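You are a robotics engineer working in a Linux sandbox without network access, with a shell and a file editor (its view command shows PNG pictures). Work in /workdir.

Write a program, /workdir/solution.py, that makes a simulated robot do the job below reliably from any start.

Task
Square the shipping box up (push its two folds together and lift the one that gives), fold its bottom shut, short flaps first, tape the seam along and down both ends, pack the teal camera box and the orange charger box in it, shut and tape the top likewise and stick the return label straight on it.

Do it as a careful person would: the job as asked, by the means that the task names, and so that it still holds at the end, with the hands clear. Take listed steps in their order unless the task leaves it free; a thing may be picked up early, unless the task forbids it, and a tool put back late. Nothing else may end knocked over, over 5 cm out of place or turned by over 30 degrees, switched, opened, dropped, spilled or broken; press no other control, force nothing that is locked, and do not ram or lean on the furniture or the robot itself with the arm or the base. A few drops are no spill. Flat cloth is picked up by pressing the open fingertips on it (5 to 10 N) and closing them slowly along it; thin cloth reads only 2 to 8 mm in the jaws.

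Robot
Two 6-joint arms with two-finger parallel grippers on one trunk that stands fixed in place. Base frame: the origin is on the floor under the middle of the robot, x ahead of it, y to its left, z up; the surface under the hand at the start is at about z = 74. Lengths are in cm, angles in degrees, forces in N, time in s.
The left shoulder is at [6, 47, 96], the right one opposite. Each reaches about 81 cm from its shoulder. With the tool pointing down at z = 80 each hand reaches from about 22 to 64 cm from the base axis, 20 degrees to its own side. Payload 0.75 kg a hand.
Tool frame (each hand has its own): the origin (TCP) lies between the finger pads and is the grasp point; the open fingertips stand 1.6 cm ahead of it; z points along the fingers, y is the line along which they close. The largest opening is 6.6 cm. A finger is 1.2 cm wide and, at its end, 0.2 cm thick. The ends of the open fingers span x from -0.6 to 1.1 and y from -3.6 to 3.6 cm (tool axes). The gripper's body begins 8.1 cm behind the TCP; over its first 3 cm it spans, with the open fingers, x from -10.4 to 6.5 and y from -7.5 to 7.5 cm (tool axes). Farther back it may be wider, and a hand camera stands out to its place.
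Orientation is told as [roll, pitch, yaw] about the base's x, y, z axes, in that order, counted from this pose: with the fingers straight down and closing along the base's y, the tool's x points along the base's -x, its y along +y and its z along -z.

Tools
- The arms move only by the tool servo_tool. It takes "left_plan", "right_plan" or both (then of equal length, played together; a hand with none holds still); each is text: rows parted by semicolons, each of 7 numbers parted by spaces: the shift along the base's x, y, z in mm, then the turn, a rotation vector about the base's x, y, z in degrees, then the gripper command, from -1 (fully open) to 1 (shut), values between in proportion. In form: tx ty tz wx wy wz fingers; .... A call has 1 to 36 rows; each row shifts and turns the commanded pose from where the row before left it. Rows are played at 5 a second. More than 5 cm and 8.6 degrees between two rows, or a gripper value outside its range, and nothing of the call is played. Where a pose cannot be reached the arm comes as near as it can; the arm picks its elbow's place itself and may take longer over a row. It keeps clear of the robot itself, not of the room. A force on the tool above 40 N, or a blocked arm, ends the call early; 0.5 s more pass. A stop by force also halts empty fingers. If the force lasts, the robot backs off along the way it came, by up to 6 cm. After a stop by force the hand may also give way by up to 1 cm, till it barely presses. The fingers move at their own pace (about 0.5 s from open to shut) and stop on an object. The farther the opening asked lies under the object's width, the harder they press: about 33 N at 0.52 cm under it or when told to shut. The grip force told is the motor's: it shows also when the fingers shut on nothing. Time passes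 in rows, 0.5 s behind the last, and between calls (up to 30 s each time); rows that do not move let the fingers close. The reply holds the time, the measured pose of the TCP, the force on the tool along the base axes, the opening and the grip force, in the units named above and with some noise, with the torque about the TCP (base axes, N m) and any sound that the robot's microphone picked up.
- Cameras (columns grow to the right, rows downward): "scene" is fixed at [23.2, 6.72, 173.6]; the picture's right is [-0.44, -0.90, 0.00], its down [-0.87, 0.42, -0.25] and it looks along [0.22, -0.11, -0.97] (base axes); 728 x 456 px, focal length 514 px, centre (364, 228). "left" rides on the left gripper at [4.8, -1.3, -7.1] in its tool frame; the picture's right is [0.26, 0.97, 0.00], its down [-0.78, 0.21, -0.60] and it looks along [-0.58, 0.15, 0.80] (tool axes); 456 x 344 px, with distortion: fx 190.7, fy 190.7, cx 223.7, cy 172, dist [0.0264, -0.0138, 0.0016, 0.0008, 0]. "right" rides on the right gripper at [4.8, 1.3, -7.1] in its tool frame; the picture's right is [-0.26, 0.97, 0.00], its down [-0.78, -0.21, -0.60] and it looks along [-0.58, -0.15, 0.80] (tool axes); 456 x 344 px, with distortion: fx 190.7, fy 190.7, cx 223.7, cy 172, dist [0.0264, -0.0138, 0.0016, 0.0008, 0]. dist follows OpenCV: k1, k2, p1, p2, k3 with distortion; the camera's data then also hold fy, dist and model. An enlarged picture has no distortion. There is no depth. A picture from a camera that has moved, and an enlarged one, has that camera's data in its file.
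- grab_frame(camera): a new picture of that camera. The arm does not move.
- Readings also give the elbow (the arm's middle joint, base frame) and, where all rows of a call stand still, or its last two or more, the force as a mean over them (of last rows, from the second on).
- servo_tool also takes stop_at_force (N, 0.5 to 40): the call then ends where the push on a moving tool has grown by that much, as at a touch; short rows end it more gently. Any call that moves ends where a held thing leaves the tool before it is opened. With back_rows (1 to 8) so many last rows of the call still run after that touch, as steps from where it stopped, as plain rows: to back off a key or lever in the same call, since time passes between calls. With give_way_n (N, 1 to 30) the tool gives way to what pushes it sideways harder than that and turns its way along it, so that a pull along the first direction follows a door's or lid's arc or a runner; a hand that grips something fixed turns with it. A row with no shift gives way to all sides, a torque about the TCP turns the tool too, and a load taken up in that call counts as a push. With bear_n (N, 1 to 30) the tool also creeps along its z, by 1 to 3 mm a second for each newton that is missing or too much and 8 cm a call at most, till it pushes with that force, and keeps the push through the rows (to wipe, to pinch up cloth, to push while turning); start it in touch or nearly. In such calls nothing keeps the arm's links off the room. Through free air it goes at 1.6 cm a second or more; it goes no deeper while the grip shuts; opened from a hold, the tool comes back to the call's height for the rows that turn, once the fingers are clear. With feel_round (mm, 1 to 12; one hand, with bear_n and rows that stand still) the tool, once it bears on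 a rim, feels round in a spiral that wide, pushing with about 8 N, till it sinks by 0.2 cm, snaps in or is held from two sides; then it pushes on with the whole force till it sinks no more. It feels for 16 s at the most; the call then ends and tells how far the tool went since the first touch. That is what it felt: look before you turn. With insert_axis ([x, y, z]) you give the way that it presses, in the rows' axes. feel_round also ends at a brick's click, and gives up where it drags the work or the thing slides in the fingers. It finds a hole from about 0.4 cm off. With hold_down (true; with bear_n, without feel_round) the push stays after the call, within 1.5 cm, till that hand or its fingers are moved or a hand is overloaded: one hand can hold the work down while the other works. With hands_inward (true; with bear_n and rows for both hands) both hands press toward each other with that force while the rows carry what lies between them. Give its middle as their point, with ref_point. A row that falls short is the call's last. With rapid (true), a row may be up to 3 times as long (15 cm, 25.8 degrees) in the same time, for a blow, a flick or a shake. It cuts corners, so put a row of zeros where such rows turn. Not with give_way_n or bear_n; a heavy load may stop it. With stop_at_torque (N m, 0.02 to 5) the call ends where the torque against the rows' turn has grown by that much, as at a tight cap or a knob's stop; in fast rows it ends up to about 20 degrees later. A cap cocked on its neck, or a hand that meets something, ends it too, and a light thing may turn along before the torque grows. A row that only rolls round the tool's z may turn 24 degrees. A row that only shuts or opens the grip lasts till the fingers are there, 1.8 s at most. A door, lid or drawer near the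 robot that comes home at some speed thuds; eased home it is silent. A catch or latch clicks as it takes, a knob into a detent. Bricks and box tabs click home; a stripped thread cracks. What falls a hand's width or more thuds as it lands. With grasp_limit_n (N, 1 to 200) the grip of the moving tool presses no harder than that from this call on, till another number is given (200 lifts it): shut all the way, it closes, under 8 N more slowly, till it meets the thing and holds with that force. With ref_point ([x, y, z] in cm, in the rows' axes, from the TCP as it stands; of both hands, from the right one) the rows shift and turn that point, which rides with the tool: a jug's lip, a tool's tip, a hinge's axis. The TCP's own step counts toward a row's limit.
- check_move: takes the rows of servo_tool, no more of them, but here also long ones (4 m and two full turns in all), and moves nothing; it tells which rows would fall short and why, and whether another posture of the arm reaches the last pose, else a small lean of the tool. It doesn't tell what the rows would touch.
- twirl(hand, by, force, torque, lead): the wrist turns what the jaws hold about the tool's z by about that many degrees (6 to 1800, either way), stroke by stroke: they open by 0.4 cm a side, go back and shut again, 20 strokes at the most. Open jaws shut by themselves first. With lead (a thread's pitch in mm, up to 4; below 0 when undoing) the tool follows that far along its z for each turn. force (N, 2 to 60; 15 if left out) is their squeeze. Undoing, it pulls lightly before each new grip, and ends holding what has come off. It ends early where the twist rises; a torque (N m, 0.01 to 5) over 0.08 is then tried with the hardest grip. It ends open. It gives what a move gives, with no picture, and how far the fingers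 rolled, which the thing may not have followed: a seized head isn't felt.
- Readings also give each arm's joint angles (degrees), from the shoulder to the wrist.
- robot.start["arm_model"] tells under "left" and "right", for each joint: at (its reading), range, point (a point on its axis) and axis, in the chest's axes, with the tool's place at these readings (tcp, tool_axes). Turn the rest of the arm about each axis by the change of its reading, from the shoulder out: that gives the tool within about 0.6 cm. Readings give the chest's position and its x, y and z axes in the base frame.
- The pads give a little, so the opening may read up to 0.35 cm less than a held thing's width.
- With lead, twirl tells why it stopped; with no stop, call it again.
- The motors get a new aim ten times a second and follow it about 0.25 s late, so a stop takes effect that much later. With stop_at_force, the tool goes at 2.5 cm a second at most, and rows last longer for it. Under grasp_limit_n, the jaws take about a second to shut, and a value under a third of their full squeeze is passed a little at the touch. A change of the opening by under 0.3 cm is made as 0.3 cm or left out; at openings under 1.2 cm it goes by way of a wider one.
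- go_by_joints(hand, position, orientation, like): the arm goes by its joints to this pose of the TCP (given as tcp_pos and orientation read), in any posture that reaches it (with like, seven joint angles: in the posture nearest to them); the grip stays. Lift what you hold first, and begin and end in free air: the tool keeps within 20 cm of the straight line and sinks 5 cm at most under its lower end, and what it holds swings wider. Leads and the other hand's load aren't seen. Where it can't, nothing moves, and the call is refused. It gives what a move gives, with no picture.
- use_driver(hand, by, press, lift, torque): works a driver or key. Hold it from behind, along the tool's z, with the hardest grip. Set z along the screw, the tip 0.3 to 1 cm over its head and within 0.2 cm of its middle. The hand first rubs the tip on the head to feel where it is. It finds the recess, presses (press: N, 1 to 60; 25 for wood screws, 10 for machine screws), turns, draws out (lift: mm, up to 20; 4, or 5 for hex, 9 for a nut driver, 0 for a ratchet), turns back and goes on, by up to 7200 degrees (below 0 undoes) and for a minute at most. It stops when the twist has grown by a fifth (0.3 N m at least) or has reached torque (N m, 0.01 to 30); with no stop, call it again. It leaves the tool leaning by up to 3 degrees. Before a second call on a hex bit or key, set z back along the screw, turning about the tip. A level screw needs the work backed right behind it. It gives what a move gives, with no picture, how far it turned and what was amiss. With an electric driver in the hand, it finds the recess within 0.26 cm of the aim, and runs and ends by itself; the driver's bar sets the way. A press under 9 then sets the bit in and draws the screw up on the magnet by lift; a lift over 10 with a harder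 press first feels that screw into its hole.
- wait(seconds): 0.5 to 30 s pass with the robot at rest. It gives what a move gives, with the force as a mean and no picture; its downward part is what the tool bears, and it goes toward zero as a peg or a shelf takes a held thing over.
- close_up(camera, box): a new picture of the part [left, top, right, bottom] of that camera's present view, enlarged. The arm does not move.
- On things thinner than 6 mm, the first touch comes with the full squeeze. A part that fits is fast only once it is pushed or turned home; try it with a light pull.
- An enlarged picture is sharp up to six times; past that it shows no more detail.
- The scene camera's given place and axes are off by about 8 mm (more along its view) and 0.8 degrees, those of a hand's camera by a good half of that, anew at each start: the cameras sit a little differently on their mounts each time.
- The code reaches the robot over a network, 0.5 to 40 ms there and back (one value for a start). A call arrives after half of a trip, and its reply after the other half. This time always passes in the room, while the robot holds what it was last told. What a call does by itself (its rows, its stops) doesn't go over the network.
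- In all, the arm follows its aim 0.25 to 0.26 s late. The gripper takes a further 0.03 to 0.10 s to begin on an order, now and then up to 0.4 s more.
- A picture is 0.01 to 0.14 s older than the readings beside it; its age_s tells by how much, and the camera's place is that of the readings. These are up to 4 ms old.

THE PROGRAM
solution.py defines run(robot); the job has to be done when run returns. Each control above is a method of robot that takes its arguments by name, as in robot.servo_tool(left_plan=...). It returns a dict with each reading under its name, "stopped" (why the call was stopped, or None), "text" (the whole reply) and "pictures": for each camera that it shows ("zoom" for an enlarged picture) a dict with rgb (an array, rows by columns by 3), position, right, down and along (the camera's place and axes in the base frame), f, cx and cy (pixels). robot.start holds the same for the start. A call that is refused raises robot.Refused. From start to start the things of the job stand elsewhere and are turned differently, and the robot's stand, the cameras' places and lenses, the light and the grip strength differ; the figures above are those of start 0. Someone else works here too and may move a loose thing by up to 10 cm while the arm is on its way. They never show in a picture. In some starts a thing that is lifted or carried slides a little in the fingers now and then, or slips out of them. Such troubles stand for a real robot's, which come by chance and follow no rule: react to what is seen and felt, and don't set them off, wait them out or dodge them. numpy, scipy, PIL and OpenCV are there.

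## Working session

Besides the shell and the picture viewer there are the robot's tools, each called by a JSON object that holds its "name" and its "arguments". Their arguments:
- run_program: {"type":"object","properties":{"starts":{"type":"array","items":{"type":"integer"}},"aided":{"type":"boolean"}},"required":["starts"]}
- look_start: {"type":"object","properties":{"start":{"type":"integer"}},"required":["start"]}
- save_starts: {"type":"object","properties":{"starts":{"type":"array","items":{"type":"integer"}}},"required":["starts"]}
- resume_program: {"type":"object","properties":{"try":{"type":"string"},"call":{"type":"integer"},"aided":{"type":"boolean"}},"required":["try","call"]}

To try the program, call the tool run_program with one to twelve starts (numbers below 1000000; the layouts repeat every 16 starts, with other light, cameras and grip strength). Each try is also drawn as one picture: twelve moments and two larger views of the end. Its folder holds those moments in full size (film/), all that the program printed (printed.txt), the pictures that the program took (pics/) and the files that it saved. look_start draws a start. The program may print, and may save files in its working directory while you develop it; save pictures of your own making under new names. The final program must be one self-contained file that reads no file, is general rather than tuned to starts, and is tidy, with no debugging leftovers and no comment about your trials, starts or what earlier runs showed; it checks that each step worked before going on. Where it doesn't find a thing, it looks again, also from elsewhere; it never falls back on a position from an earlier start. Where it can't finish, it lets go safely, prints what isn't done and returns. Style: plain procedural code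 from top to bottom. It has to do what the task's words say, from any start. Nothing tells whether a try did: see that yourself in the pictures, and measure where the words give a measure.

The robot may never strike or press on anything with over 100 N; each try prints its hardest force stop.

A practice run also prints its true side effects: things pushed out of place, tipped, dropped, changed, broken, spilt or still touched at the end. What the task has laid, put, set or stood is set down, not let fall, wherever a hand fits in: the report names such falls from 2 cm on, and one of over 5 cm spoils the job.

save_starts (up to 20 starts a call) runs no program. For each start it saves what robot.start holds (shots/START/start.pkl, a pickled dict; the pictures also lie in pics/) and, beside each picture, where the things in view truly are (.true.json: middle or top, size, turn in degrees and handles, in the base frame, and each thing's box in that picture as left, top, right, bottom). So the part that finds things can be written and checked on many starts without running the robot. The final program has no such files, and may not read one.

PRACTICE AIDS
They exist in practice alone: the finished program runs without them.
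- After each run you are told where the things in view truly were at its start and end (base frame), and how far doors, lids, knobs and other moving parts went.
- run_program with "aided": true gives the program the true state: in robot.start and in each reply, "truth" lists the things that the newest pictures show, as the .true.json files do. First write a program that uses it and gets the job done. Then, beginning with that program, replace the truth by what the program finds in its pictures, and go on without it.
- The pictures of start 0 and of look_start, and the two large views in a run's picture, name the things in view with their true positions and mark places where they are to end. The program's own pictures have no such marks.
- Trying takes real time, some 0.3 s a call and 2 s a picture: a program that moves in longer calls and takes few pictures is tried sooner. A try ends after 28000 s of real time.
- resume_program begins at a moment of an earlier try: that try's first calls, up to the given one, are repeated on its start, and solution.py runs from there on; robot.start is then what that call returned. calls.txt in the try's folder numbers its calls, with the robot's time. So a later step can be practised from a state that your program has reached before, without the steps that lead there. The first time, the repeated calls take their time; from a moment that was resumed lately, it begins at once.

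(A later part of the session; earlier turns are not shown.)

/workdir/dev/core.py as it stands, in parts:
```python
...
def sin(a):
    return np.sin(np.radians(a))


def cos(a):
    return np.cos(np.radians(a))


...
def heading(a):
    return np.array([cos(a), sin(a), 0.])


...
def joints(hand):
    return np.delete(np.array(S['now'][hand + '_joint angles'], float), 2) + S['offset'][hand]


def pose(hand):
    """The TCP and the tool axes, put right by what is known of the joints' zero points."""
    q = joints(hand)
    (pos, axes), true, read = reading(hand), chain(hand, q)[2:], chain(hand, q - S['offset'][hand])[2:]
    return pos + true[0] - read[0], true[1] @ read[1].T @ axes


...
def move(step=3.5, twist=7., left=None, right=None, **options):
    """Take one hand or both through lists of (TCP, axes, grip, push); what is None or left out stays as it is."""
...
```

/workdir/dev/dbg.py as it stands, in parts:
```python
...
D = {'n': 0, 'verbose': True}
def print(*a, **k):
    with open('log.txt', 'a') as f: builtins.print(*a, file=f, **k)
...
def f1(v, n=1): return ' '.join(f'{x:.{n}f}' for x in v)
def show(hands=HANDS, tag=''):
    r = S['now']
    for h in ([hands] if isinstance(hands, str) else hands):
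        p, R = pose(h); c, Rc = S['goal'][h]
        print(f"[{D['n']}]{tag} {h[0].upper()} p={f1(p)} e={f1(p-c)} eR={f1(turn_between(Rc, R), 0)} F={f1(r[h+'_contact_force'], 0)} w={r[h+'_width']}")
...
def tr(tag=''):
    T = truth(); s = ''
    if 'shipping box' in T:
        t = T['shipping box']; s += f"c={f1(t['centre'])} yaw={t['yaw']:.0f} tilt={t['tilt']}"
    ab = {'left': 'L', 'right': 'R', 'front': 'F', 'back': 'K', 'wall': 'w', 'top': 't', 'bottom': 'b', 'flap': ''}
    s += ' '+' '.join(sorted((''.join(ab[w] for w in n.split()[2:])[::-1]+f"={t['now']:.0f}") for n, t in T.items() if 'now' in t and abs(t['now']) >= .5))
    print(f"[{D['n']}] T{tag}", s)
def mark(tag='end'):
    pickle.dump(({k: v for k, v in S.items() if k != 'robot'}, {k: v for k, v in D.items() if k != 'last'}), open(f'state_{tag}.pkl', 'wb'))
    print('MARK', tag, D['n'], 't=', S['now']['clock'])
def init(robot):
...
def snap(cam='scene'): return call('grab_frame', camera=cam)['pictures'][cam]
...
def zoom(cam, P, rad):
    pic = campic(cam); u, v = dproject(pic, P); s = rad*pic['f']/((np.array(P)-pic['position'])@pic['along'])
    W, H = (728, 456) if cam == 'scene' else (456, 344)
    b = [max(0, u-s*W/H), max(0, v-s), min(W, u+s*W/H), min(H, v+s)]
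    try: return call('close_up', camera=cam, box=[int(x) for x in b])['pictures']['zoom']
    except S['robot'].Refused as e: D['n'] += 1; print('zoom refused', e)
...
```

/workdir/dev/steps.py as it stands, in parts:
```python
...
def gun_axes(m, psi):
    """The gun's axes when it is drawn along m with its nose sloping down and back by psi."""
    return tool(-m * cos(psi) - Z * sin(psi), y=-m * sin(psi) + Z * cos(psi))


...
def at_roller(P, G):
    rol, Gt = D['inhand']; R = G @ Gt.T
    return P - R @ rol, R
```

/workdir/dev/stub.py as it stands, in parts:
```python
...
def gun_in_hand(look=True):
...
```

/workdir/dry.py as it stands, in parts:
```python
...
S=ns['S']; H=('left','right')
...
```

```bash
cd /workdir && cat dev/steps.py
```

```text
def lean(toward, degrees):
    """The way the fingers point when they lean by so much from straight down toward this level direction."""
    return toward * sin(degrees) - Z * cos(degrees)


def either_roll(hand, tips, z, **side):
    """Of the two ways to roll the tool about z, the one that suits these fingertip places better."""
    axes = tool(z, **side)
    return max((axes, axes @ np.diag([-1, -1, 1])),
               key=lambda a: min(posture(hand, [(at_tip(t, a), a) for t in tips])[1], 15) - 20 * a[2, 0])


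def drag_flat(c, u, v, to, to_u):
    spin = turn(Z, wrap(bearing(to_u) - bearing(u)))
    spots = {'right': -20 * u, 'left': -u}
    ways = {}
    for hand, spot in spots.items():
        axes = either_roll(hand, [c + spot, to + spin @ spot], lean(-u, 40) if hand == 'left' else lean(u, 15), y=v)
        ways[hand] = [(at_tip(c + spot + 1.2 * Z, axes), axes), (at_tip(to + spin @ spot + 1.2 * Z, spin @ axes), spin @ axes)]
    ready(**{hand: [(way[0][0] + 12 * Z, way[0][1]), *way] for hand, way in ways.items()})
    move(**{hand: [(way[0][0] + 4 * Z, None, OPEN), (way[0][0] + 1.2 * Z,)] for hand, way in ways.items()}, step=2)
    heights = {hand: touch(hand)[2] for hand in HANDS}
    move(**{hand: [(None, None, None, -8 * Z), (np.append(way[1][0][:2], heights[hand]), way[1][1])] for hand, way in ways.items()},
         step=1.2, twist=3)
    go('right', push=FREE)
    move(right=[(S['goal']['right'][0] + 10 * Z,)], left=[(None, None, None, -20 * Z)])


def bend_back_flap(c, u, v, tilt=50):
    edge, hinge = c - 16 * u - 13.1 * v, c - 16 * u - 5.1 * v + .9 * Z
    axes = tool(lean(v, tilt), x=-u)
    lower = axes[:, 1] * np.sign(-axes[2, 1])
    at = lambda point: at_tip(point, axes) - 3.3 * lower
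    way = [(at(edge - 8 * u + 15 * Z), axes), (at(edge), axes), (at(edge + 12 * v + 6 * Z), axes)]
    ready(right=way)
    move(right=[(at(edge - 1.2 * v + 6 * Z), None, OPEN), (at(edge - 1.2 * v + 1.2 * Z),)], step=2)
    down = touch('right')
    off = Z * (down - at(edge))[2]
    move(right=[(down + .7 * Z,), (down + .2 * Z,), (down + .2 * Z + 2.3 * v,)], step=.4)
    move(right=[(down + .9 * Z + 2.3 * v,), (down + Z + 3.7 * v,)], step=.3)
    arc = lambda a: at(hinge + 6 * (Z * sin(a) - v * cos(a))) + off
    move(right=[(arc(a),) for a in range(10, 161, 10)], step=1.1)
    call('wait', seconds=3)
    move(right=[(arc(a),) for a in (140, 120, 100, 80)] + [(arc(60) - 3 * v,)], step=2)


def crack_walls(c, u, v):
    axes = tool(lean(unit(v + .3 * u), 42), x=-u)
    pin = c - 8.3 * u - 8.3 * v
    move(right=[(None, None, SHUT), (at_tip(pin - 3 * v + 5 * Z, axes), axes), (at_tip(pin + 1.6 * Z, axes),)], step=2)
    touch('right')
    go('right', push=-20 * Z)
    go('left', push=FREE)
    shift('left', 10 * Z + 6 * u)
    hold = c - 7 * u - 5.4 * v + 6.8 * Z
    pinch = either_roll('left', [hold], lean(-u, 45), y=v)
    move(left=[(hold - 7 * pinch[:, 2], pinch, gap(5)), (hold,)], step=2); show()
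    set_grip('left', SHUT, 4); show('left')
    lifted = lambda a: (hold + 16 * (u * (1 - cos(a)) + Z * sin(a)),)
    move(left=[lifted(a) for a in (5, 10, 20, 30, 45)], step=1.2)
    snap(); tr()
    go('right', push=FREE)
    move(right=[(S['goal']['right'][0] + Z,), (S['goal']['right'][0] - 4 * v + 5 * Z,)], step=2)
    move(left=[lifted(a) for a in (30, 20, 12)], step=1.5)
    set_grip('left', OPEN)
    move(left=[(S['goal']['left'][0] - 9 * S['goal']['left'][1][:, 2],)], right=[(S['goal']['right'][0] + 12 * Z - 8 * u,)])


def push_folds(c, u, v, slide):
    fold, knee = c + 11.2 * u, c - 11 * u + .35 * Z
    stop = either_roll('left', [fold, fold - slide * u], lean(-u, 38), x=v)
    slid = lambda a: -u * slide * (1 - cos(min(a, 90)))

    def nest(a, side):
        tilt = 27 if a <= 90 else math.degrees(math.asin(.42 * sin(a)))
        axes = tool(lean(u, tilt), x=side * v)
        along = u * cos(a) - Z * sin(a)
        corner = knee + slid(a) - 16 * along - .45 * (u * sin(a) + Z * cos(a))
        tip = corner + 2.5 * (axes[:, 2] if a < 90 - tilt else along)
        tip[2] = max(tip[2], TABLE + .3)
        return at_tip(tip, axes) + 3.3 * (u * cos(tilt) + Z * sin(tilt)), axes
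    side = max((1, -1), key=lambda side: posture('right', [nest(a, side) for a in range(5, 170, 20)])[1])
    start, axes = nest(6, side)
    start = start - 3 * u
    ready(right=[(start + 12 * Z, axes)] + [nest(a, side) for a in range(5, 170, 20)],
          left=[(at_tip(fold + 4 * u + 16 * Z, stop), stop), (at_tip(fold, stop), stop)])
    move(left=[(at_tip(fold + 1.5 * u + 8 * Z, stop), stop, SHUT), (at_tip(fold + 1.5 * u + 1.2 * Z, stop),)],
         right=[(start + 5 * Z, None, OPEN), (start + .5 * Z,)], step=2)
    down = touch('left') + TIP * stop[:, 2] + .2 * Z - 2.2 * u
    stopping = lambda a: (at_tip(down + slid(a), turn(v, -max(a - 60, 0) / 4) @ stop), turn(v, -max(a - 60, 0) / 4) @ stop)
    shove = lambda a: min(a / 9, 7) * u
    for part in ((6, 12, 20, 30, 40, 50, 60), (70, 80, 90, 98, 106)):
        move(right=[(*nest(a, side), None, shove(a)) for a in part], left=[(*stopping(a), None, -shove(a)) for a in part], step=1.2); show(); snap(); tr()
    move(right=[(None, None, None, 3 * u - 8 * Z)], left=[(None, None, None, FREE)]); show()
    move(left=[(S['goal']['left'][0] + 8 * u + 5 * Z,), (S['goal']['left'][0] + 18 * u + 14 * Z,)]); snap(); tr(); mark('upright')
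    move(right=[(*nest(a, side), None, 2 * u - 4 * Z) for a in (115, 127)], step=1.2); show('right'); snap(); tr()
    call('wait', seconds=25); snap(); tr()
    move(right=[(*nest(a, side), None, FREE) for a in range(120, 60, -10)], step=1.5); snap(); tr()
    shift('right', 8 * Z - 4 * u)


def roll_box(middle, u, angle, to, first, tilts, lift):
    """Hold the box between both hands by its end walls, roll it about u and set it down with its middle at to."""
    v = np.cross(u, Z)

    def holding(hand, part, out=0., up=0.):
        roll = first + angle * part
        tilt = tilts[0] + (tilts[1] - tilts[0]) * part
        above = Z * cos(roll) + v * sin(roll)
        axes = tool(-SIDE[hand] * u * cos(tilt) - above * sin(tilt), x=-above)
        return at_tip(middle + (to - middle) * part + SIDE[hand] * u * (11.4 + out) + up * Z, axes), axes
    parts = np.linspace(0, 1, 7)
    ups = [lift * min(1, 2.5 * sin(180 * part) + .4) for part in parts]
    for hand in HANDS:
        swing(hand, *holding(hand, 0, 6, 8), [holding(hand, part, 0, up) for part, up in zip(parts, ups)])
    move(**{hand: [(*holding(hand, 0, 4), OPEN), holding(hand, 0, 1)] for hand in HANDS}, step=2)
    move(**{hand: [(*holding(hand, 0), None, -10 * SIDE[hand] * u)] for hand in HANDS}, step=.4); show(); snap(); tr()
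    move(**{hand: [holding(hand, part, 0, up) for part, up in zip(parts, ups)] for hand in HANDS}, step=1.5, twist=5); show(); snap(); tr()
    move(**{hand: [holding(hand, 1)] for hand in HANDS}, step=.6); show(); snap(); tr()
    move(**{hand: [(None, None, None, FREE), holding(hand, 1, 1.5), holding(hand, 1, 7, 6)] for hand in HANDS}, step=1.5)


def stand_up(c, u, v, to, to_u):
    """Pinch the right short flap of the lying box and roll the box onto its far end."""
    spin = wrap(bearing(to_u) - bearing(u))
    axes = tool(lean(v, 68), x=-Z)
    hold, heel = c - 10.8 * u - 10.2 * v + 11 * Z, c + 13.1 * v

    def rolled(a, up=0.):
        m = turn(Z, spin * a / 90) @ turn(u, a)
        return heel + (to - 8 * np.cross(to_u, Z) - heel) * a / 90 + up * Z + m @ (hold - heel), m @ axes
    way = [rolled(a, 1.) for a in range(0, 91, 10)]
    ready(right=[(hold - 7 * axes[:, 2] + 6 * Z - 12 * u, axes), (hold - 6 * axes[:, 2], axes), *way])
    move(right=[(hold - 6 * axes[:, 2], None, OPEN), (hold,)], step=2)
    set_grip('right', SHUT, 4); show('right')
    move(right=way, step=1.5, twist=4)
    move(right=[rolled(90, -.2)], step=.4); show('right'); snap(); tr()
    set_grip('right', gap(4))
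    go('right', S['goal']['right'][0] + 6 * Z, tool(lean(to_u, 10), x=-X))


def fold_short_flaps(c, u, rim, aside, deepest=140):
    """Push both short flaps in at once, so far down into the box that they spring back to about level."""
    v = np.cross(u, Z)

    def pushing(hand, a, off=0.):
        out = SIDE[hand] * u
        radius, outer = np.interp(a, (0, 40, 90), (7, 6, 5.5)), out * cos(a) + Z * sin(a)
        tip = c + 11.2 * out + aside * v + (rim - .3) * Z + radius * (Z * cos(a) - out * sin(a)) + (.6 + off) * outer
        axes = tool(lean(-out, np.interp(a, (0, 90, 150), (30, 22, 0) if hand == 'left' else (8, 12, 0))), x=-out)
        if hand == 'right':
            axes = turn(u, -np.interp(a, (0, 80, 120), (28, 12, 0))) @ axes
        axes = leaning(hand, tip, axes)
        return at_tip(tip, axes), axes, None, -outer * (0 if off else np.interp(a, (0, 12, 40, 90), (2, 6, 5, 3)))
    angles = [*range(0, deepest, 12), deepest]
    ready(**{hand: [(pushing(hand, 0, 4)[0] + 3 * Z, pushing(hand, 0, 7)[1])] + [pushing(hand, a) for a in angles] for hand in HANDS})
    move(**{hand: [(*pushing(hand, 0, 4)[:2], SHUT), pushing(hand, 0, 1)] for hand in HANDS}, step=1.5)
    for part in (angles[:4], angles[4:8], angles[8:]):
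        move(**{hand: [pushing(hand, a) for a in part] for hand in HANDS}, step=.7); show(); snap(); tr()
    call('wait', seconds=25)
    move(**{hand: [pushing(hand, a, .1) for a in (140, 120, 100, 90)] + [pushing(hand, 90, 6), pushing(hand, 80, 10)] for hand in HANDS}, step=1.5)


def fold_long_flaps(c, u, rim, angles):
    """Fold the long flaps one after the other while the other hand holds the box; the left hand ends holding both down."""
    v = np.cross(u, Z)

    def pushing(hand, a, off=0.):
        out = SIDE[hand] * v
        axes = tool(lean(unit(-out - .25 * u), np.interp(a, (-45, 40), (75, 55))), x=-Z)
        radius, outer = np.interp(a, (-40, 0, 40, 90), (6.2, 6.8, 6.4, 5.7)), out * cos(a) + Z * sin(a)
        along = np.interp(a, (30, 80), (2, 5.5 if hand == 'left' else 0))
        tip = c + along * u + 8.2 * out + rim * Z + radius * (Z * cos(a) - out * sin(a)) + (.4 + off) * outer
        return at_tip(tip, axes), axes, None, -outer * (0 if off else np.interp(a, (-40, 0, 80, 90), (1, 2, 4, 10)))
    rolls = pinch_long_flaps(c, u, rim, angles, (-5, 38))
    for hand, first, most in (('right', angles[1], 38), ('left', angles[0], -5)):
        rest = .55 * most + .45 * first
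        at = lambda a, back=0.: pinching(hand, c, u, rim, rolls[hand], a, back)
        move(**{hand: [at(a) for a in np.linspace(first, most, 7)]}, step=.6, twist=4); show(); snap(); tr()
        move(**{hand: [at(rest), *[(None, None, gap(4.5))] * 3, at(rest, 7)]}, step=1.5, twist=5); tr()
        way = [pushing(hand, a) for a in (*np.arange(rest, 85, 10), 90)]
        ready(**{hand: [(pushing(hand, rest, 5)[0] + 5 * Z + 3 * SIDE[hand] * v, way[0][1]), *way]})
        move(**{hand: [(*pushing(hand, rest, 4)[:2], SHUT), pushing(hand, rest, 1)]}, step=1.5); snap(); tr()
        for part in (way[:4], way[4:]):
            move(**{hand: part}, step=.5); show(); snap(); tr()
        mark(hand)
    left, right = (pushing(hand, 90)[0] for hand in HANDS)
    move(left=[(None, None, None, FREE), (left + .8 * Z,), (left + .8 * Z - 4.2 * v,), (left - 4.2 * v,), (None, None, None, -10 * Z)], step=.7); show(); snap(); tr()
    move(right=[(None, None, None, FREE), (right + 2 * Z,), (right + 10 * Z - 8 * v,)], step=2)


def carry(c, u, rim, to, to_u):
    """Pinch the right short flap of the empty, open box and stand the box elsewhere."""
    v, spin = np.cross(u, Z), wrap(bearing(to_u) - bearing(u))
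    hold = -11.2 * u - 2 * v + (rim + 4.5) * Z

    def carried(axes, part, up=0.):
        m = turn(Z, spin * part)
        return c + (to - c) * part + m @ hold + up * Z, m @ axes
    axes = max((tool(lean(v, 22), y=side * u) for side in (1, -1)),
               key=lambda axes: posture('right', [carried(axes, part) for part in (0, .3, .6, 1)])[1])
    way = [carried(axes, part, 1.2) for part in np.linspace(0, 1, 7)]
    ready(right=[(c + hold - 8 * axes[:, 2], axes), *way])
    move(right=[(None, None, OPEN), carried(axes, 0)], step=2)
    set_grip('right', SHUT, 4); show('right')
    move(right=way, step=1.2, twist=4)
    move(right=[carried(axes, 1, -.2)], step=.4); snap(); tr()
    set_grip('right', gap(4))
    shift('right', -8 * S['goal']['right'][1][:, 2])


def spread_long_flaps(c, u, rim):
    """Bend both long flaps outward, so that a hand fits in between them."""
    rolls = pinch_long_flaps(c, u, rim, (0, 0), (-60, -60))
    at = lambda hand, a, back=0.: pinching(hand, c, u, rim, rolls[hand], a, back)
    move(**{hand: [at(hand, a) for a in (-15, -30, -45, -60, -45, -33)] for hand in HANDS}, step=.6, twist=4); show(); snap(); tr()
    move(**{hand: [(None, None, gap(4.5))] * 3 + [at(hand, -33, 7)] for hand in HANDS}, step=2)


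def pinching(hand, c, u, rim, roll, a, back=0.):
    """The pose in which a hand has its long flap, standing at angle a, between the fingers."""
    m, axes = turn(u, -SIDE[hand] * a), tool(lean(-u, 12 if hand == 'left' else 28), x=roll * u)
    return c + 2 * u + SIDE[hand] * 8.2 * np.cross(u, Z) + rim * Z + m @ (5.5 * Z - back * axes[:, 2]), m @ axes


def pinch_long_flaps(c, u, rim, angles, then):
    """Pinch both long flaps, which stand at these angles, in postures that suit the angles to come; gives the rolls chosen."""
    rolls, ways = {}, {}
    for hand, first, later in zip(HANDS, angles, then):
        choices = {roll: [pinching(hand, c, u, rim, roll, first, 7)] + [pinching(hand, c, u, rim, roll, a) for a in np.linspace(first, later, 5)]
                   for roll in (1, -1)}
        rolls[hand] = max(choices, key=lambda roll: posture(hand, choices[roll])[1]); print(hand, [round(posture(hand, way)[1]) for way in choices.values()])
        ways[hand] = choices[rolls[hand]]
    ready(**ways)
    move(**{hand: [(None, None, OPEN), way[1]] for hand, way in ways.items()}, step=2)
    move(**{hand: [(None, None, SHUT)] * 4 for hand in HANDS}); show(); snap(); tr()
    return rolls


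def gun_axes(m, psi):
    """The gun's axes when it is drawn along m with its nose sloping down and back by psi."""
    return tool(-m * cos(psi) - Z * sin(psi), y=-m * sin(psi) + Z * cos(psi))


def take_gun(g, a, m, phi=65, at=-6.5):
    b = np.cross(Z, a); S['gun_side'] = 1
    lying, inhand, hold = tool(a, y=b), turn(Y, phi), np.array([-.1, -1.7, at])
    rim = np.array([[x, -5 + 1.3 * sin(k), 14 + 1.3 * cos(k)] for x in (2.9, -2.5) for k in range(0, 360, 30)])

    def raised(part):
        _, axes = between((g, lying), (g, gun_axes(m, 75)), part)
        pos = g + lying @ [0, -5, 14] - 12 * part * X + axes @ (hold - [0, -5, 14])
        pos[2] = TABLE - ((rim - hold) @ axes[2]).min() + .2 * part
        return pos, axes @ inhand
    way = [raised(k / 10) for k in range(11)]
    start, axes = way[0]
    ready(right=[(start + 12 * Z, axes), *way])
    move(right=[(start - 5 * axes[:, 2], None, OPEN), (start,)], step=1.5)
    set_grip('right', SHUT, 5); gun_in_hand()
    for part in (way[1:4], way[4:7], way[7:]):
        move(right=part, step=1.2, twist=4); gun_in_hand()
    shift('right', 12 * Z, step=1.5); gun_in_hand()


def at_roller(P, G):
    rol, Gt = D['inhand']; R = G @ Gt.T
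    return P - R @ rol, R
```

```bash
cd /workdir && cat dev/stub.py dev/dbg.py build.py dry.py dev/e29.py dev/e31.py; cat l m crop
```

```text
TABLE = 74.
def see_lying():
    snap(); tr(); t = truth()['shipping box']; u = -heading(t['yaw'])
    return np.array([*t['centre'][:2], TABLE]), u, np.cross(u, Z)
def see_wall():
    return ang('left wall')
def see_standing():
    snap(); tr(); T = truth(); t = T['shipping box']; u = -heading(t['yaw'])
    u = u*np.sign(u@heading(150)); v = np.cross(u, Z); front = np.array(t['centre'])
    side = np.sign((np.array(T.get('shipping box inside', D['all']['shipping box inside'])['top'])-front)@v)
    mid = front+8.15*side*v
    if 'shipping box back wall' in T: mid = (front+T['shipping box back wall']['centre'])/2
    return np.array([*mid[:2], TABLE]), u, v


def see_gun():
    t = D.get('all', {}).get('red tape gun') or {'centre': [49.7, -45.2, 76.9], 'yaw': 17}
    return np.array(t['centre']), heading(t['yaw'])
def gun_in_hand(look=True):
    if look: snap()
    if 'red tape gun' not in truth(): snap('right')
    if 'red tape gun' not in truth(): snap('left')
    if 'red tape gun' not in truth(): print('gun unseen'); return D.setdefault('inhand', (turn(Y, -60)@[0, -3.3, 20.5], turn(Y, -60)))
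    t = truth()['red tape gun']; p, R = pose('right'); c = np.array(t['centre']); d = R.T@(c-np.array(t['handles'][0]))
    s = S['gun_side']; a = unit([d[0], 0, d[2]]); G = tool(a, y=s*Y); pry = math.degrees(math.asin(s*d[1]/np.linalg.norm(d)))-10.25
    G = turn(G[:, 0], -pry)@G; rol = R.T@(c-p)+G@[0, -5, 14]
    print(f"[{D['n']}] gun phi={math.degrees(math.atan2(s*d[0], d[2])):.0f} pry={pry:.0f} h={f1(R.T@(np.array(t['handles'][0])-p))} roller={f1(p+R@rol)} w={S['now']['right_width']} F={f1(force('right'), 0)}")
    D['inhand'] = rol, G
    return rol, G
# ---- development helpers
import json, pickle, os, builtins, time
np.set_printoptions(precision=2, suppress=True, linewidth=200)
D = {'n': 0, 'verbose': True}
def print(*a, **k):
    with open('log.txt', 'a') as f: builtins.print(*a, file=f, **k)
_call = call
def call(name, **kw):
    r = _call(name, **kw); D['n'] += 1; D['last'] = r
    if 'truth' in r: D['truth'] = {t['name']: t for t in r['truth']}; D.setdefault('all', {}).update(D['truth'])
    if 'left_tcp_pos' in r:
        with open('data.jsonl', 'a') as f:
            f.write(json.dumps({'n': D['n'], 'name': name, 'kw': {k: v for k, v in kw.items() if 'plan' not in k}, 'aim': {h: [S['aim'][h][0].tolist(), S['aim'][h][1].tolist()] for h in HANDS},
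                                'goal': {h: [np.array(S['goal'][h][0]).tolist(), S['goal'][h][1].tolist()] for h in HANDS}, 'r': {k: v for k, v in r.items() if k not in ('pictures',)}})+'\n')
        for l in r['text'].split('\n'):
            if not l.startswith(('left_', 'right_', 'left joints', 'right joints', 'chest', 'clock', 'stops so')): print(f"[{D['n']}] >>", l[:170])
    for c, pic in r.get('pictures', {}).items():
        nm = f"p{D['n']:03d}_{'z' if c == 'zoom' else ''}{kw.get('camera', c)[0]}"
        cv2.imwrite(nm+'.png', pic['rgb'][..., ::-1])
        json.dump({**{k: (v.tolist() if hasattr(v, 'tolist') else v) for k, v in pic.items() if k != 'rgb'}, 'truth': r.get('truth'), 'now': {k: v for k, v in S['now'].items() if k.startswith(('left_', 'right_'))}}, open(nm+'.json', 'w'))
    return r
def f1(v, n=1): return ' '.join(f'{x:.{n}f}' for x in v)
def show(hands=HANDS, tag=''):
    r = S['now']
    for h in ([hands] if isinstance(hands, str) else hands):
        p, R = pose(h); c, Rc = S['goal'][h]
        print(f"[{D['n']}]{tag} {h[0].upper()} p={f1(p)} e={f1(p-c)} eR={f1(turn_between(Rc, R), 0)} F={f1(r[h+'_contact_force'], 0)} w={r[h+'_width']}")
def truth(): return D.get('truth', {})
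def tr(tag=''):
    T = truth(); s = ''
    if 'shipping box' in T:
        t = T['shipping box']; s += f"c={f1(t['centre'])} yaw={t['yaw']:.0f} tilt={t['tilt']}"
    ab = {'left': 'L', 'right': 'R', 'front': 'F', 'back': 'K', 'wall': 'w', 'top': 't', 'bottom': 'b', 'flap': ''}
    s += ' '+' '.join(sorted((''.join(ab[w] for w in n.split()[2:])[::-1]+f"={t['now']:.0f}") for n, t in T.items() if 'now' in t and abs(t['now']) >= .5))
    print(f"[{D['n']}] T{tag}", s)
def mark(tag='end'):
    pickle.dump(({k: v for k, v in S.items() if k != 'robot'}, {k: v for k, v in D.items() if k != 'last'}), open(f'state_{tag}.pkl', 'wb'))
    print('MARK', tag, D['n'], 't=', S['now']['clock'])
def init(robot):
    if RESUME:
        s, d = pickle.load(open(RESUME, 'rb')); S.update(s); D.update(d); S['robot'] = robot; S.setdefault('load', dict.fromkeys(HANDS, EMPTY))
        if 'truth' in robot.start: D['truth'] = {t['name']: t for t in robot.start['truth']}
    else:
        begin(robot); D['truth'] = {t['name']: t for t in robot.start.get('truth', [])}
    if START in OFFSETS and not np.any(S.get('offset', {}).get('left', 0)):
        S['offset'] = {h: np.array(o) for h, o in zip(HANDS, OFFSETS[START])}
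        for h in HANDS: S['joints'][h] = S['joints'][h]+S['offset'][h]; S['goal'][h] = chain(h, S['joints'][h])[2:]
OFFSETS = {3: ([.4, .1, -.3, -1.5, -.3, .9], [1.5, .9, -.9, -5.4, .7, .9]), 2: ([.7, -.3, .8, -.3, -2.7, 4.8], [.7, 1, -.8, -2.1, -.7, -.3]), 10: ([-.7, -.8, .3, 3.8, -.8, -.7], [.1, .5, -.5, -2.2, 1.6, .3])}
def sync():
    park(*HANDS)
def snap(cam='scene'): return call('grab_frame', camera=cam)['pictures'][cam]
def dproject(pic, P):
    d = np.array(P, float)-pic['position']
    return np.stack([d@pic['right']/(d@pic['along'])*pic['f']+pic['cx'], d@pic['down']/(d@pic['along'])*pic['f']+pic['cy']], -1)
def campic(cam):
    if cam == 'scene': return S['scene']
    p, R = pose(cam); s = 1 if cam == 'right' else -1
    return {'position': p+R@[4.8, 1.3*s, -7.1], 'right': R@[-.26*s, .97, 0], 'down': R@[-.78, -.21*s, -.6], 'along': R@[-.58, -.15*s, .8], 'f': 190.7, 'cx': 223.7, 'cy': 172}
def zoom(cam, P, rad):
    pic = campic(cam); u, v = dproject(pic, P); s = rad*pic['f']/((np.array(P)-pic['position'])@pic['along'])
    W, H = (728, 456) if cam == 'scene' else (456, 344)
    b = [max(0, u-s*W/H), max(0, v-s), min(W, u+s*W/H), min(H, v+s)]
    try: return call('close_up', camera=cam, box=[int(x) for x in b])['pictures']['zoom']
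    except S['robot'].Refused as e: D['n'] += 1; print('zoom refused', e)
import re
_m = re.search(r'start(\d+)', os.getcwd()); START = int(_m.group(1)) if _m else 0; VAR = START//16
def boxframe():
    t = truth()['shipping box inside']; u = -heading(t['yaw']); v = np.cross(u, Z)
    return np.array([*t['top'][:2], 74.])+4.5*v, u, v
def _dump(tag):
    pickle.dump(({k: v for k, v in S.items() if k not in ('robot', 'scene', 'now')} | {'now': {k: v for k, v in S['now'].items() if k not in ('pictures', 'truth')}, 'scene': {k: v for k, v in S['scene'].items() if k != 'rgb'}},
                 {k: v for k, v in D.items() if k != 'last'}), open(f'state_{tag}.pkl', 'wb'))
def _after(f):
    def g(*a, **k):
        r = f(*a, **k); _dump(D['n'])
        if ('out of reach' in r['text'] or 'passed its limit' in r['text']) and D.get('strict', True): show(); raise Abort()
        return r
    return g
move = _after(move)
_touch = touch
def touch(h, *a, **k):
    n = D['n']; q = _touch(h, *a, **k); print('  touch', h, D['n']-n, None if q is None else f1(q, 2), f1(force(h), 0)); return q
def best(hand, tips, z, pref=0, **k):
    R = tool(z, **k); tips = np.reshape(tips, (-1, 3))
    return max((R, R@np.diag([-1, -1, 1])), key=lambda R: min(posture(hand, [(at_tip(t, R), R) for t in tips])[1], 15)-R[2, 0]*20)
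def press(h, d, force, step=.3, n=14):
    for k in range(n):
        r = shift(h, d*step)
        if -np.array(r[h+'_contact_force'])@d > force or r['stopped']: break
    show(h, ' press')
def ang(n): return truth().get('shipping box '+n, {}).get('now')
def check(h, poses):
    p, R = S['aim'][h]; rows = []
    for q, Rq in poses:
        rows.append(' '.join('%.2f' % x for x in (*(10*(q-p)), *turn_between(R, Rq), S['grip'][h]))); p, R = q, Rq
    r = _call('check_move', **{h+'_plan': ';'.join(rows)}); D['n'] += 1
    return r['text']

class Abort(Exception): pass
def run(robot):
    try: exp(robot)
    except Abort: print('ABORT')
    except Exception:
        import traceback; print('\n'.join(l.strip()[:150] for l in traceback.format_exc().split('\n')[-9:] if l.strip() and '^' not in l and '~' not in l))
def gun(tag=''):
    t = truth().get('red tape gun')
    if not t: print('no gun'); return
    p, R = pose('right'); c = np.array(t['centre']); h = np.array(t['handles'][0])
    print(f"[{D['n']}] GUN{tag} c={f1(c)} yaw={t['yaw']} tilt={t['tilt']} in tool: h={f1(R.T@(h-p))} c-h={f1(R.T@(c-h))} w={S['now']['right_width']} g={S['now']['right_grasp_force']}")
def look_pose(h, eye, target, rolls=range(0, 360, 20)):
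    s = 1 if h == 'right' else -1
    C = tool([-.58, -.15*s, .8], x=[-.26*s, .97, 0]); best = None
    for r in rolls:
        d = unit(np.array(target)-eye); R = turn(d, r)@tool(d, y=Z)@C.T
        p = eye-R@[4.8, 1.3*s, -7.1]; q, sl = posture(h, [(p, R)])
        low = min((p+R@k)[2] for k in ([-10.4, 0, -8], [6.5, 0, -8], [0, 7.5, -8], [0, -7.5, -8], [0, 3.6, 1.6], [0, -3.6, 1.6]))
        sc = min(sl, 15)+min(low-78, 0)*5-abs(wrap(r))*.03
        if best is None or sc > best[0]: best = (sc, p, R)
    return best[1:]
#!/usr/bin/env python3
"""build.py exp.py [try tag]  -> solution.py = libs + dbg + exp ; prints try and call for resume_program"""
import sys,re,pickle,glob,os
exp=open(sys.argv[1]).read(); res='None'
if len(sys.argv)>2:
    d=sorted(glob.glob(f'runs/{sys.argv[2]}*'))[0]; f=os.path.abspath(f"{d}/state_{sys.argv[3] if len(sys.argv)>3 else 'end'}.pkl")
    print('RESUME',d.split('/')[1],'call',pickle.load(open(f,'rb'))[1]['n']); res=repr(f)
libs=re.search(r'#LIBS (.*)',exp); libs=libs.group(1).split() if libs else ['core']
open('solution.py','w').write("\n\n".join(open(f'dev/{l}.py').read() for l in libs+['dbg'])+'\nRESUME='+res+'\n'+exp)
compile(open('solution.py').read(),'solution.py','exec')
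#!/usr/bin/env python3
"""dry.py START : kinematic dry run of solution.py (no physics)"""
import sys,os,pickle,json,copy,runpy,shutil,numpy as np
from scipy.spatial.transform import Rotation as Rot
st=int(sys.argv[1]); d=f'/tmp/dry_start{st}'; shutil.rmtree(d,ignore_errors=True); os.makedirs(d)
start=pickle.load(open(f'/workdir/shots/{st%16}/start.pkl','rb'))
T=json.load(open(f'/workdir/shots/{st%16}/pics/000_scene.true.json')); start['truth']=T if isinstance(T,list) else T['things']
os.chdir(d); ns={}; exec(compile(open('/workdir/solution.py').read(),'solution.py','exec'),ns)
S=ns['S']; H=('left','right')
G=np.array([[x,y,z] for x in(-10.4,0,6.5) for y in(-2,2) for z in(-8.1,-11.1)]+[[x,y,z] for x in(-2,2) for y in(-7.5,-4,4,7.5) for z in(-8.1,-11.1)]+[[0,0,-15],[0,0,-20],[0,0,-4],[0,0,0]])
class R:
    class Refused(Exception): pass
    def __init__(s): s.start=start; s.q=None; s.n=0; s.t=0; s.w={h:6.6 for h in H}; s.said=set()
    def setup(s):
        if s.q is None:
            s.q={h:np.delete(np.array(S['now'][h+'_joint angles'],float),2) for h in H}; s.p={h:copy.deepcopy(S['aim'][h]) for h in H}; s.n=ns['D']['n']
        s.n+=1
    def warn(s,k,m):
        if (s.n,k) not in s.said: s.said.add((s.n,k)); ns['print'](f'  !![{s.n}]',k,m)
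    def pts(s,h):
        P,_,t,m=ns['chain'](h,s.q[h]); return t+G@m.T, np.linspace(P[2],P[3],7)
    def chk(s,h):
        g,f=s.pts(h); g2,f2=s.pts('left' if h=='right' else 'right')
        if g[:-2,2].min()<74.8: s.warn(h+' table',round(g[:-2,2].min(),1))
        a=np.vstack([g,f])
        _,_,t,m=ns['chain'](h,s.q[h]); low=min((t+m@[0,k*s.w[h]/2,1.6])[2] for k in(1,-1))
        if low<73.6: s.warn(h+' tips',round(low,1))
        if ((a[:,0]<17)&(a[:,2]<85)).any(): s.warn(h+' body','')
        dd=np.linalg.norm(a[:,None]-np.vstack([g2,f2])[None],axis=-1).min()
        if dd<4: s.warn(h+' other arm',round(dd,1))
    def reply(s,text=''):
        r={'clock':s.t,'stopped':None,'text':text,'truth':start['truth']}
        for h in H:
            _,_,p,m=ns['chain'](h,s.q[h]); F=np.zeros(3)
            r.update({h+'_tcp_pos':p.tolist(),h+'_orientation':Rot.from_matrix(m@ns['DOWN']).as_euler('xyz',degrees=True).tolist(),h+'_contact_force':F.tolist(),h+'_mean force':F.tolist(),h+'_wrist_torque':[0,0,0],h+'_width':s.w[h],h+'_grasp_force':0,h+'_joint angles':np.insert(s.q[h],2,0).tolist()})
        return r
    def servo_tool(s,**k):
        s.setup(); rows={h:np.array([[float(x) for x in r.split()] for r in k[h+'_plan'].split(';')]) for h in H if h+'_plan' in k}
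        for i in range(len(list(rows.values())[0])):
            s.t+=.2
            for h,r in rows.items():
                p,m=s.p[h]; s.p[h]=(p+r[i,:3]/10,Rot.from_rotvec(r[i,3:6],degrees=True).as_matrix()@m); s.w[h]=3.3*(1-r[i,6])
                q=ns['solve'](h,*s.p[h],s.q[h])
                if ns['slack'](q)<0: s.warn(h+' LIMIT',(i,None if q is None else q.round()))
                if q is not None:
                    if np.abs(q-s.q[h]).max()>35: s.warn(h+' fast',(i,q.round()))
                    s.q[h]=q
                s.chk(h)
        s.t+=.5; return s.reply()
    def go_by_joints(s,hand,position,orientation,like):
        s.setup(); m=Rot.from_euler('xyz',orientation,degrees=True).as_matrix()@ns['DOWN']; s.p[hand]=(np.array(position),m)
        q0=s.q[hand]; q=ns['solve'](hand,np.array(position),m,np.delete(np.array(like),2))
        if ns['slack'](q)<0: s.warn(hand+' LIMIT',q)
        for a in np.linspace(0,1,12): s.q[hand]=q0+(q-q0)*a; s.chk(hand)
        s.t+=2; return s.reply()
    def wait(s,seconds): s.setup(); s.t+=seconds; return s.reply()
    def grab_frame(s,camera): s.setup(); return {'text':'','stopped':None,'pictures':{camera:start['pictures'][camera]}}
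    def close_up(s,camera,box): s.setup(); return {'text':'','stopped':None,'pictures':{'zoom':start['pictures'][camera]}}
    def check_move(s,**k): s.setup(); return {'text':''}
ns['_touch']=lambda h,way=-ns['Z'],reach=4,step=.25: (ns['shift'](h,way*1.2),S['goal'][h][0])[1]
if ns['RESUME']: start['truth']=list(pickle.load(open(ns['RESUME'],'rb'))[1]['truth'].values())
if 'see_lying' in ns:
    ns['see_lying']=lambda:(np.array([43,-2,74.]),-ns['heading'](-84),np.cross(-ns['heading'](-84),ns['Z'])); ns['see_standing']=lambda:(np.array([41,-7,74.]),ns['heading'](160),ns['heading'](70))
r=R(); _i=ns['init']
def init2(rb): _i(rb); r.setup(); r.n-=1
ns['init']=init2; ns['run'](r)
L=open('log.txt').read().split('\n'); print('\n'.join(l[:200] for l in L if len(sys.argv)>2 or not l.startswith(('[','  touch')))); print('dry t=',round(r.t))
#LIBS core stub steps
def peek(c,m):
    keep = D['inhand']; rol,G=gun_in_hand(); D['inhand'] = keep
    p,R=pose('right'); P=p+R@rol-c; print('      s,v,z =', f1([P@m,P@np.cross(m,Z),P[2]]), 'lag', f1(p-S['goal']['right'][0]))
def exp(robot):
    init(robot)
    c, m = np.array([42.35, -7.25, 74]), heading(163)
    g, a = see_gun(); take_gun(g, a, m); show(); mark('gun')
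    P = lambda s, z: c + s*m + z*Z
    move(right=[at_roller(P(-17, 13)-12*Y, gun_axes(m, 85)), at_roller(P(-16, 13), gun_axes(m, 85))], step=2, twist=4); gun_in_hand(); mark('beside')
    for s in (-13.5, -12.5, -11.5, -10.5, -9.5):
        move(right=[at_roller(P(s, 13), gun_axes(m, 85))], step=.5); peek(c,m)
    tr(); mark('pressed')
    for z in (15, 17):
        move(right=[at_roller(P(-9.5, z), gun_axes(m, 85))], step=.5); peek(c,m)
    move(right=[at_roller(P(-10.5, 19), gun_axes(m, 82)), at_roller(P(-10, 19.6), gun_axes(m, 80))], step=.5); peek(c,m)
    move(right=[(*at_roller(P(-9.5, 19.5), gun_axes(m, 80)), None, -8*Z), at_roller(P(-5, 19.5), gun_axes(m, 80))], step=.5); peek(c,m)
    zoom('scene', P(-9, 18), 9); snap('right'); snap('left'); tr(); mark('corner')
#LIBS core stub steps
def peek(c,m,tag=''):
    T=S['now']['right_wrist_torque']; lag=joints('right')-S['joints']['right']
    keep = D['inhand']; rol,G=gun_in_hand(); D['inhand'] = keep
    p,R=pose('right'); P=p+R@rol-c; print('     ',tag,'s,v,z =', f1([P@m,P@np.cross(m,Z),P[2]]), 'lag', f1(lag), 'Tz=%.2f'%(T@R[:,2]), 'psi=%.0f'%math.degrees(math.atan2(-(R@G)[2,2],-(R@G)[:,2]@m)), 'tilt', f1([(R@G)[:,0]@m*57,(R@G)[2,0]*57]))
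def exp(robot):
    init(robot)
    c, m = np.array([42.35, -7.25, 74]), heading(163)
    P = lambda s, z: c + s*m + z*Z
    S['load']['right']=(5.5, turn(Y,-65)@[0,1.7,6.5], D['inhand'][0])
    G=gun_axes(m,80)
    move(right=[at_roller(P(-15, 13), G),at_roller(P(-13.2, 13), G)], step=.5); peek(c,m); mark('wall')
    for F in (2,3,4,5,6,8):
        r=move(right=[(*at_roller(P(-12.65, 13), G),None,F*m),at_roller(P(-12.65, 14.5), G)], step=.4); peek(c,m,F)
        if r.get('heard'): break
        move(right=[at_roller(P(-12.65, 13), G)], step=.4)
    tr(); mark('pressed')
#!/bin/bash
for d in /workdir/runs/$1*; do echo "== $(basename $d)"; cut -c1-${2:-200} $d/log.txt | tail -n +${3:-1}; tail -12 $d/printed.txt; done
#!/bin/bash
# m RUN cols scale [pattern]  -> pics/m.png
rm -f /workdir/pics/m.png; d=$(ls -d /workdir/runs/$1* | head -1); python3 /workdir/mont.py /workdir/pics/m.png $2 $3 $(ls $d/${4:-p[0-9]*}.png)
#!/usr/bin/env python3
"""crop RUN l,t,r,b scale cols names..."""
import sys,glob,cv2,numpy as np
d=sorted(glob.glob(f'/workdir/runs/{sys.argv[1]}*'))[0]; l,t,r,b=map(int,sys.argv[2].split(',')); s=float(sys.argv[3]); c=int(sys.argv[4]); ims=[]
for n in sys.argv[5:]:
    for f in sorted(glob.glob(f'{d}/p{n}*.png')):
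        im=cv2.resize(cv2.imread(f)[t:b,l:r],None,fx=s,fy=s,interpolation=cv2.INTER_CUBIC); cv2.putText(im,f.split('/')[-1][:-4],(2,12),0,.45,(0,255,255),1); ims.append(im)
while len(ims)%c: ims.append(0*ims[0])
cv2.imwrite('/workdir/pics/m.png',np.vstack([np.hstack(ims[i:i+c]) for i in range(0,len(ims),c)]))
```

```bash
cd /workdir && ./l 059 200; ls runs/059*; ls runs/059*/film
```

```text
== 059_start3
[199] gun phi=-65 pry=0 h=3.0 -0.5 -0.4 roller=55.1 -10.9 86.7 w=2.17 F=19 6 -4
       s,v,z = -13.3 0.2 12.7 lag 0.3 0.4 -0.3 -0.1 -0.1 -0.0 Tz=0.03 psi=80 tilt 0.2 0.4
MARK wall 199 t= 358.4
[201] gun phi=-65 pry=0 h=3.0 -0.5 -0.5 roller=54.6 -10.5 88.3 w=2.17 F=5 2 -11
      2 s,v,z = -12.7 0.5 14.3 lag 0.1 0.4 -0.2 0.4 -0.1 -0.2 Tz=-0.03 psi=80 tilt 0.1 1.0
[204] gun phi=-65 pry=1 h=3.0 -0.5 -0.4 roller=54.5 -10.7 88.3 w=2.17 F=6 2 -10
      3 s,v,z = -12.6 0.3 14.3 lag 0.2 0.4 -0.3 -0.1 -0.0 0.7 Tz=-0.22 psi=80 tilt 0.0 0.5
[207] gun phi=-66 pry=1 h=3.0 -0.6 -0.4 roller=54.7 -10.7 88.3 w=2.17 F=6 1 -10
      4 s,v,z = -12.8 0.3 14.3 lag 0.3 0.3 -0.2 0.2 -0.0 0.6 Tz=-0.25 psi=79 tilt 0.0 0.7
[210] gun phi=-65 pry=1 h=3.0 -0.5 -0.4 roller=54.5 -10.6 88.4 w=2.17 F=7 1 -10
      5 s,v,z = -12.6 0.3 14.4 lag 0.3 0.3 -0.4 -0.3 -0.0 1.8 Tz=-0.37 psi=80 tilt -0.4 0.6
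[213] gun phi=-65 pry=2 h=2.9 -0.6 -0.4 roller=54.6 -10.4 88.3 w=2.18 F=6 0 -10
      6 s,v,z = -12.6 0.5 14.3 lag 0.3 0.2 -0.1 0.3 0.3 1.4 Tz=-0.45 psi=79 tilt 0.1 1.3
[215] >> heard: rip
[216] gun phi=-65 pry=4 h=2.9 -0.6 -0.4 roller=54.6 -10.5 88.1 w=2.22 F=8 -0 -10
      8 s,v,z = -12.7 0.5 14.1 lag 0.4 0.2 0.3 0.5 0.3 2.5 Tz=-0.66 psi=79 tilt -0.3 1.0
[216] T c=39.9 -15.1 87.1 yaw=-17 tilt=90 bF=91 bK=88 bL=101 bR=104 wL=90
MARK pressed 216 t= 375.0
calls.txt
data.jsonl
film
film.png
log.txt
p199_s.json
p199_s.png
p201_s.json
p201_s.png
p204_s.json
p204_s.png
p207_s.json
p207_s.png
p210_s.json
p210_s.png
p213_s.json
p213_s.png
p216_s.json
p216_s.png
pics
printed.txt
solution.py
state_198.pkl
state_200.pkl
state_202.pkl
state_203.pkl
state_205.pkl
state_206.pkl
state_208.pkl
state_209.pkl
state_211.pkl
state_212.pkl
state_214.pkl
state_215.pkl
state_pressed.pkl
state_wall.pkl
00_325s.png
01_343s.png
02_356s.png
03_358s.png
04_360s.png
05_363s.png
06_363s.png
07_366s.png
08_369s.png
09_372s.png
10_375s.png
11_375s.png
```

View /workdir/runs/059_start3/film/11_375s.png

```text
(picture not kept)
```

```bash
cd /workdir && cat > dev/e32.py <<'E'
#LIBS core stub steps
def peek(c,m,tag=''):
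    T=S['now']['right_wrist_torque']; lag=joints('right')-S['joints']['right']
    keep = D['inhand']; rol,G=gun_in_hand(); D['inhand'] = keep
    p,R=pose('right'); P=p+R@rol-c; print('     ',tag,'s,v,z =', f1([P@m,P@np.cross(m,Z),P[2]]), 'Tz=%.2f'%(T@R[:,2]), 'psi=%.0f'%math.degrees(math.atan2(-(R@G)[2,2],-(R@G)[:,2]@m)), 'tilt', f1([(R@G)[:,0]@m*57,(R@G)[2,0]*57])); tr()
def exp(robot):
    init(robot)
    c, m = np.array([42.35, -7.25, 74]), heading(163); v=np.cross(m,Z)
    P = lambda s, z: c + s*m + z*Z
    G=gun_axes(m,80)
    def corner(e,a,F,G):
        n=e*m*cos(a)+Z*sin(a)
        return (*at_roller(P(e*11.35,18.3)+1.3*n,G),None,-F*n)
    move(right=[corner(-1,0,7,G)], step=.4); peek(c,m)
    move(right=[corner(-1,a,F,G) for a,F in ((20,4),(45,2),(70,4),(90,8))], step=.3); peek(c,m)
    move(right=[at_roller(P(-6,19.6),G)], step=.5); peek(c,m); zoom('scene',P(-9,18),8); snap('right'); mark('top')
    p=S['goal']['left'][0]
    move(left=[(None,None,None,-5*Z),(p+6*v,)],step=.5); show(); peek(c,m); mark('aside')
    for s in (0,5,11.35):
        move(right=[at_roller(P(s,19.6),G)], step=.5); peek(c,m)
    zoom('scene',P(0,18),14); snap('right'); mark('near')
E
python3 build.py dev/e32.py 059 pressed && python3 dry.py 3 | grep -v -e tips -e unseen -e '^    '
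```

```text
RESUME 059_start3 call 216
MARK top 224 t= 7.300000000000003
MARK aside 226 t= 10.599999999999996
MARK near 234 t= 19.099999999999973

dry t= 19
```

{"name": "resume_program", "arguments": {"try": "059_start3", "call": 216, "aided": true}}

```text
start 3: the program ran to its end; ended at 395 s after 18 calls; force stops 0; side effects: parcel back bottom is still touched; parcel front bottom is still touched; tape gun is still touched; picture: runs/060_start3/film.png
truly, at the start (base frame, cm): shipping box middle [41.5, 0.0, 74.2], turned -70.0 degrees; teal camera box middle [47.2, 26.9, 76.1], turned -158.0 degrees; shipping box inside top [37.3, -1.5, 82.3], turned -70.0 degrees; orange charger box middle [33.0, 24.6, 75.7], turned 14.0 degrees; return label middle [61.4, 30.5, 81.5], turned -112.0 degrees; shipping box left bottom flap middle [32.3, -0.1, 74.8], turned to 0.0 degrees (shut 90.0, open 0.0); shipping box front bottom flap middle [32.9, -3.1, 74.2], turned to 0.0 degrees (shut 90.0, open 0.0); shipping box left wall middle [40.5, 2.8, 74.8], turned to 2.0 degrees (shut 90.0, open 0.0); shipping box back bottom flap middle [38.3, -18.2, 75.1], turned to 0.0 degrees (shut 90.0, open 0.0); shipping box back wall middle [46.9, -15.1, 75.1], turned to 178.0 degrees (shut 90.0, open 0.0); shipping box left top flap middle [48.7, 5.8, 74.8], turned to 0.0 degrees (shut 90.0, open 0.0); shipping box front top flap middle [50.1, 3.0, 74.2], turned to 0.0 degrees (shut 90.0, open 0.0); shipping box back top flap middle [55.5, -12.0, 75.1], turned to 0.0 degrees (shut 90.0, open 0.0); label feeder middle [63.8, 29.5, 77.7], turned -112.0 degrees
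truly, at the end (base frame, cm): shipping box middle [38.0, -10.8, 87.1], turned -27.0 degrees; teal camera box middle [47.1, 27.0, 76.1], turned -159.0 degrees; shipping box inside top [41.8, -3.4, 91.4], turned -27.0 degrees; orange charger box middle [33.0, 24.6, 75.7], turned 14.0 degrees; return label middle [61.4, 30.5, 81.5], turned -112.0 degrees; shipping box left bottom flap middle [35.3, -0.1, 91.1], turned to 97.9 degrees (shut 90.0, open 0.0); shipping box back bottom flap middle [43.5, 0.3, 92.0], turned to 89.1 degrees (shut 90.0, open 0.0); shipping box front bottom flap middle [39.9, -7.1, 92.0], turned to 90.8 degrees (shut 90.0, open 0.0); shipping box left wall middle [31.7, 1.6, 86.9], turned to 90.4 degrees (shut 90.0, open 0.0); red tape gun middle [35.2, -5.8, 108.5], turned -20.0 degrees; shipping box back wall middle [45.3, 3.8, 86.7], turned to 89.6 degrees (shut 90.0, open 0.0); shipping box right bottom flap middle [48.1, -6.7, 90.9], turned to 99.9 degrees (shut 90.0, open 0.0); shipping box left top flap middle [31.6, 1.4, 78.2], turned to 0.1 degrees (shut 90.0, open 0.0); shipping box right wall middle [51.6, -8.5, 86.9], turned to 90.4 degrees (shut 90.0, open 0.0); shipping box front top flap middle [37.9, -11.1, 78.0], turned to -0.6 degrees (shut 90.0, open 0.0); label feeder middle [63.8, 29.5, 77.7], turned -112.0 degrees
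truly, parts that move: shipping box left bottom flap turns from 90 (shut) to 0 (open) degrees: 0 at the start, 0 to 101.4 on the way, 97.9 at the end; shipping box front bottom flap turns from 90 (shut) to 0 (open) degrees: 0 at the start, 0 to 91.1 on the way, 90.8 at the end; shipping box left wall turns from 90 (shut) to 0 (open) degrees: 2 at the start, 2 to 90.4 on the way, 90.4 at the end; shipping box back bottom flap turns from 90 (shut) to 0 (open) degrees: 0 at the start, 0 to 89.2 on the way, 89.1 at the end; shipping box back wall turns from 90 (shut) to 0 (open) degrees: 178 at the start, 89.6 to 178 on the way, 89.6 at the end; shipping box left top flap turns from 90 (shut) to 0 (open) degrees: 0 at the start, 0 to 0.1 on the way, 0.1 at the end; shipping box front top flap turns from 90 (shut) to 0 (open) degrees: 0 at the start, -0.6 to 0 on the way, -0.6 at the end; shipping box back top flap turns from 90 (shut) to 0 (open) degrees: 0 at the start, 0 to 0 on the way, 0 at the end
```

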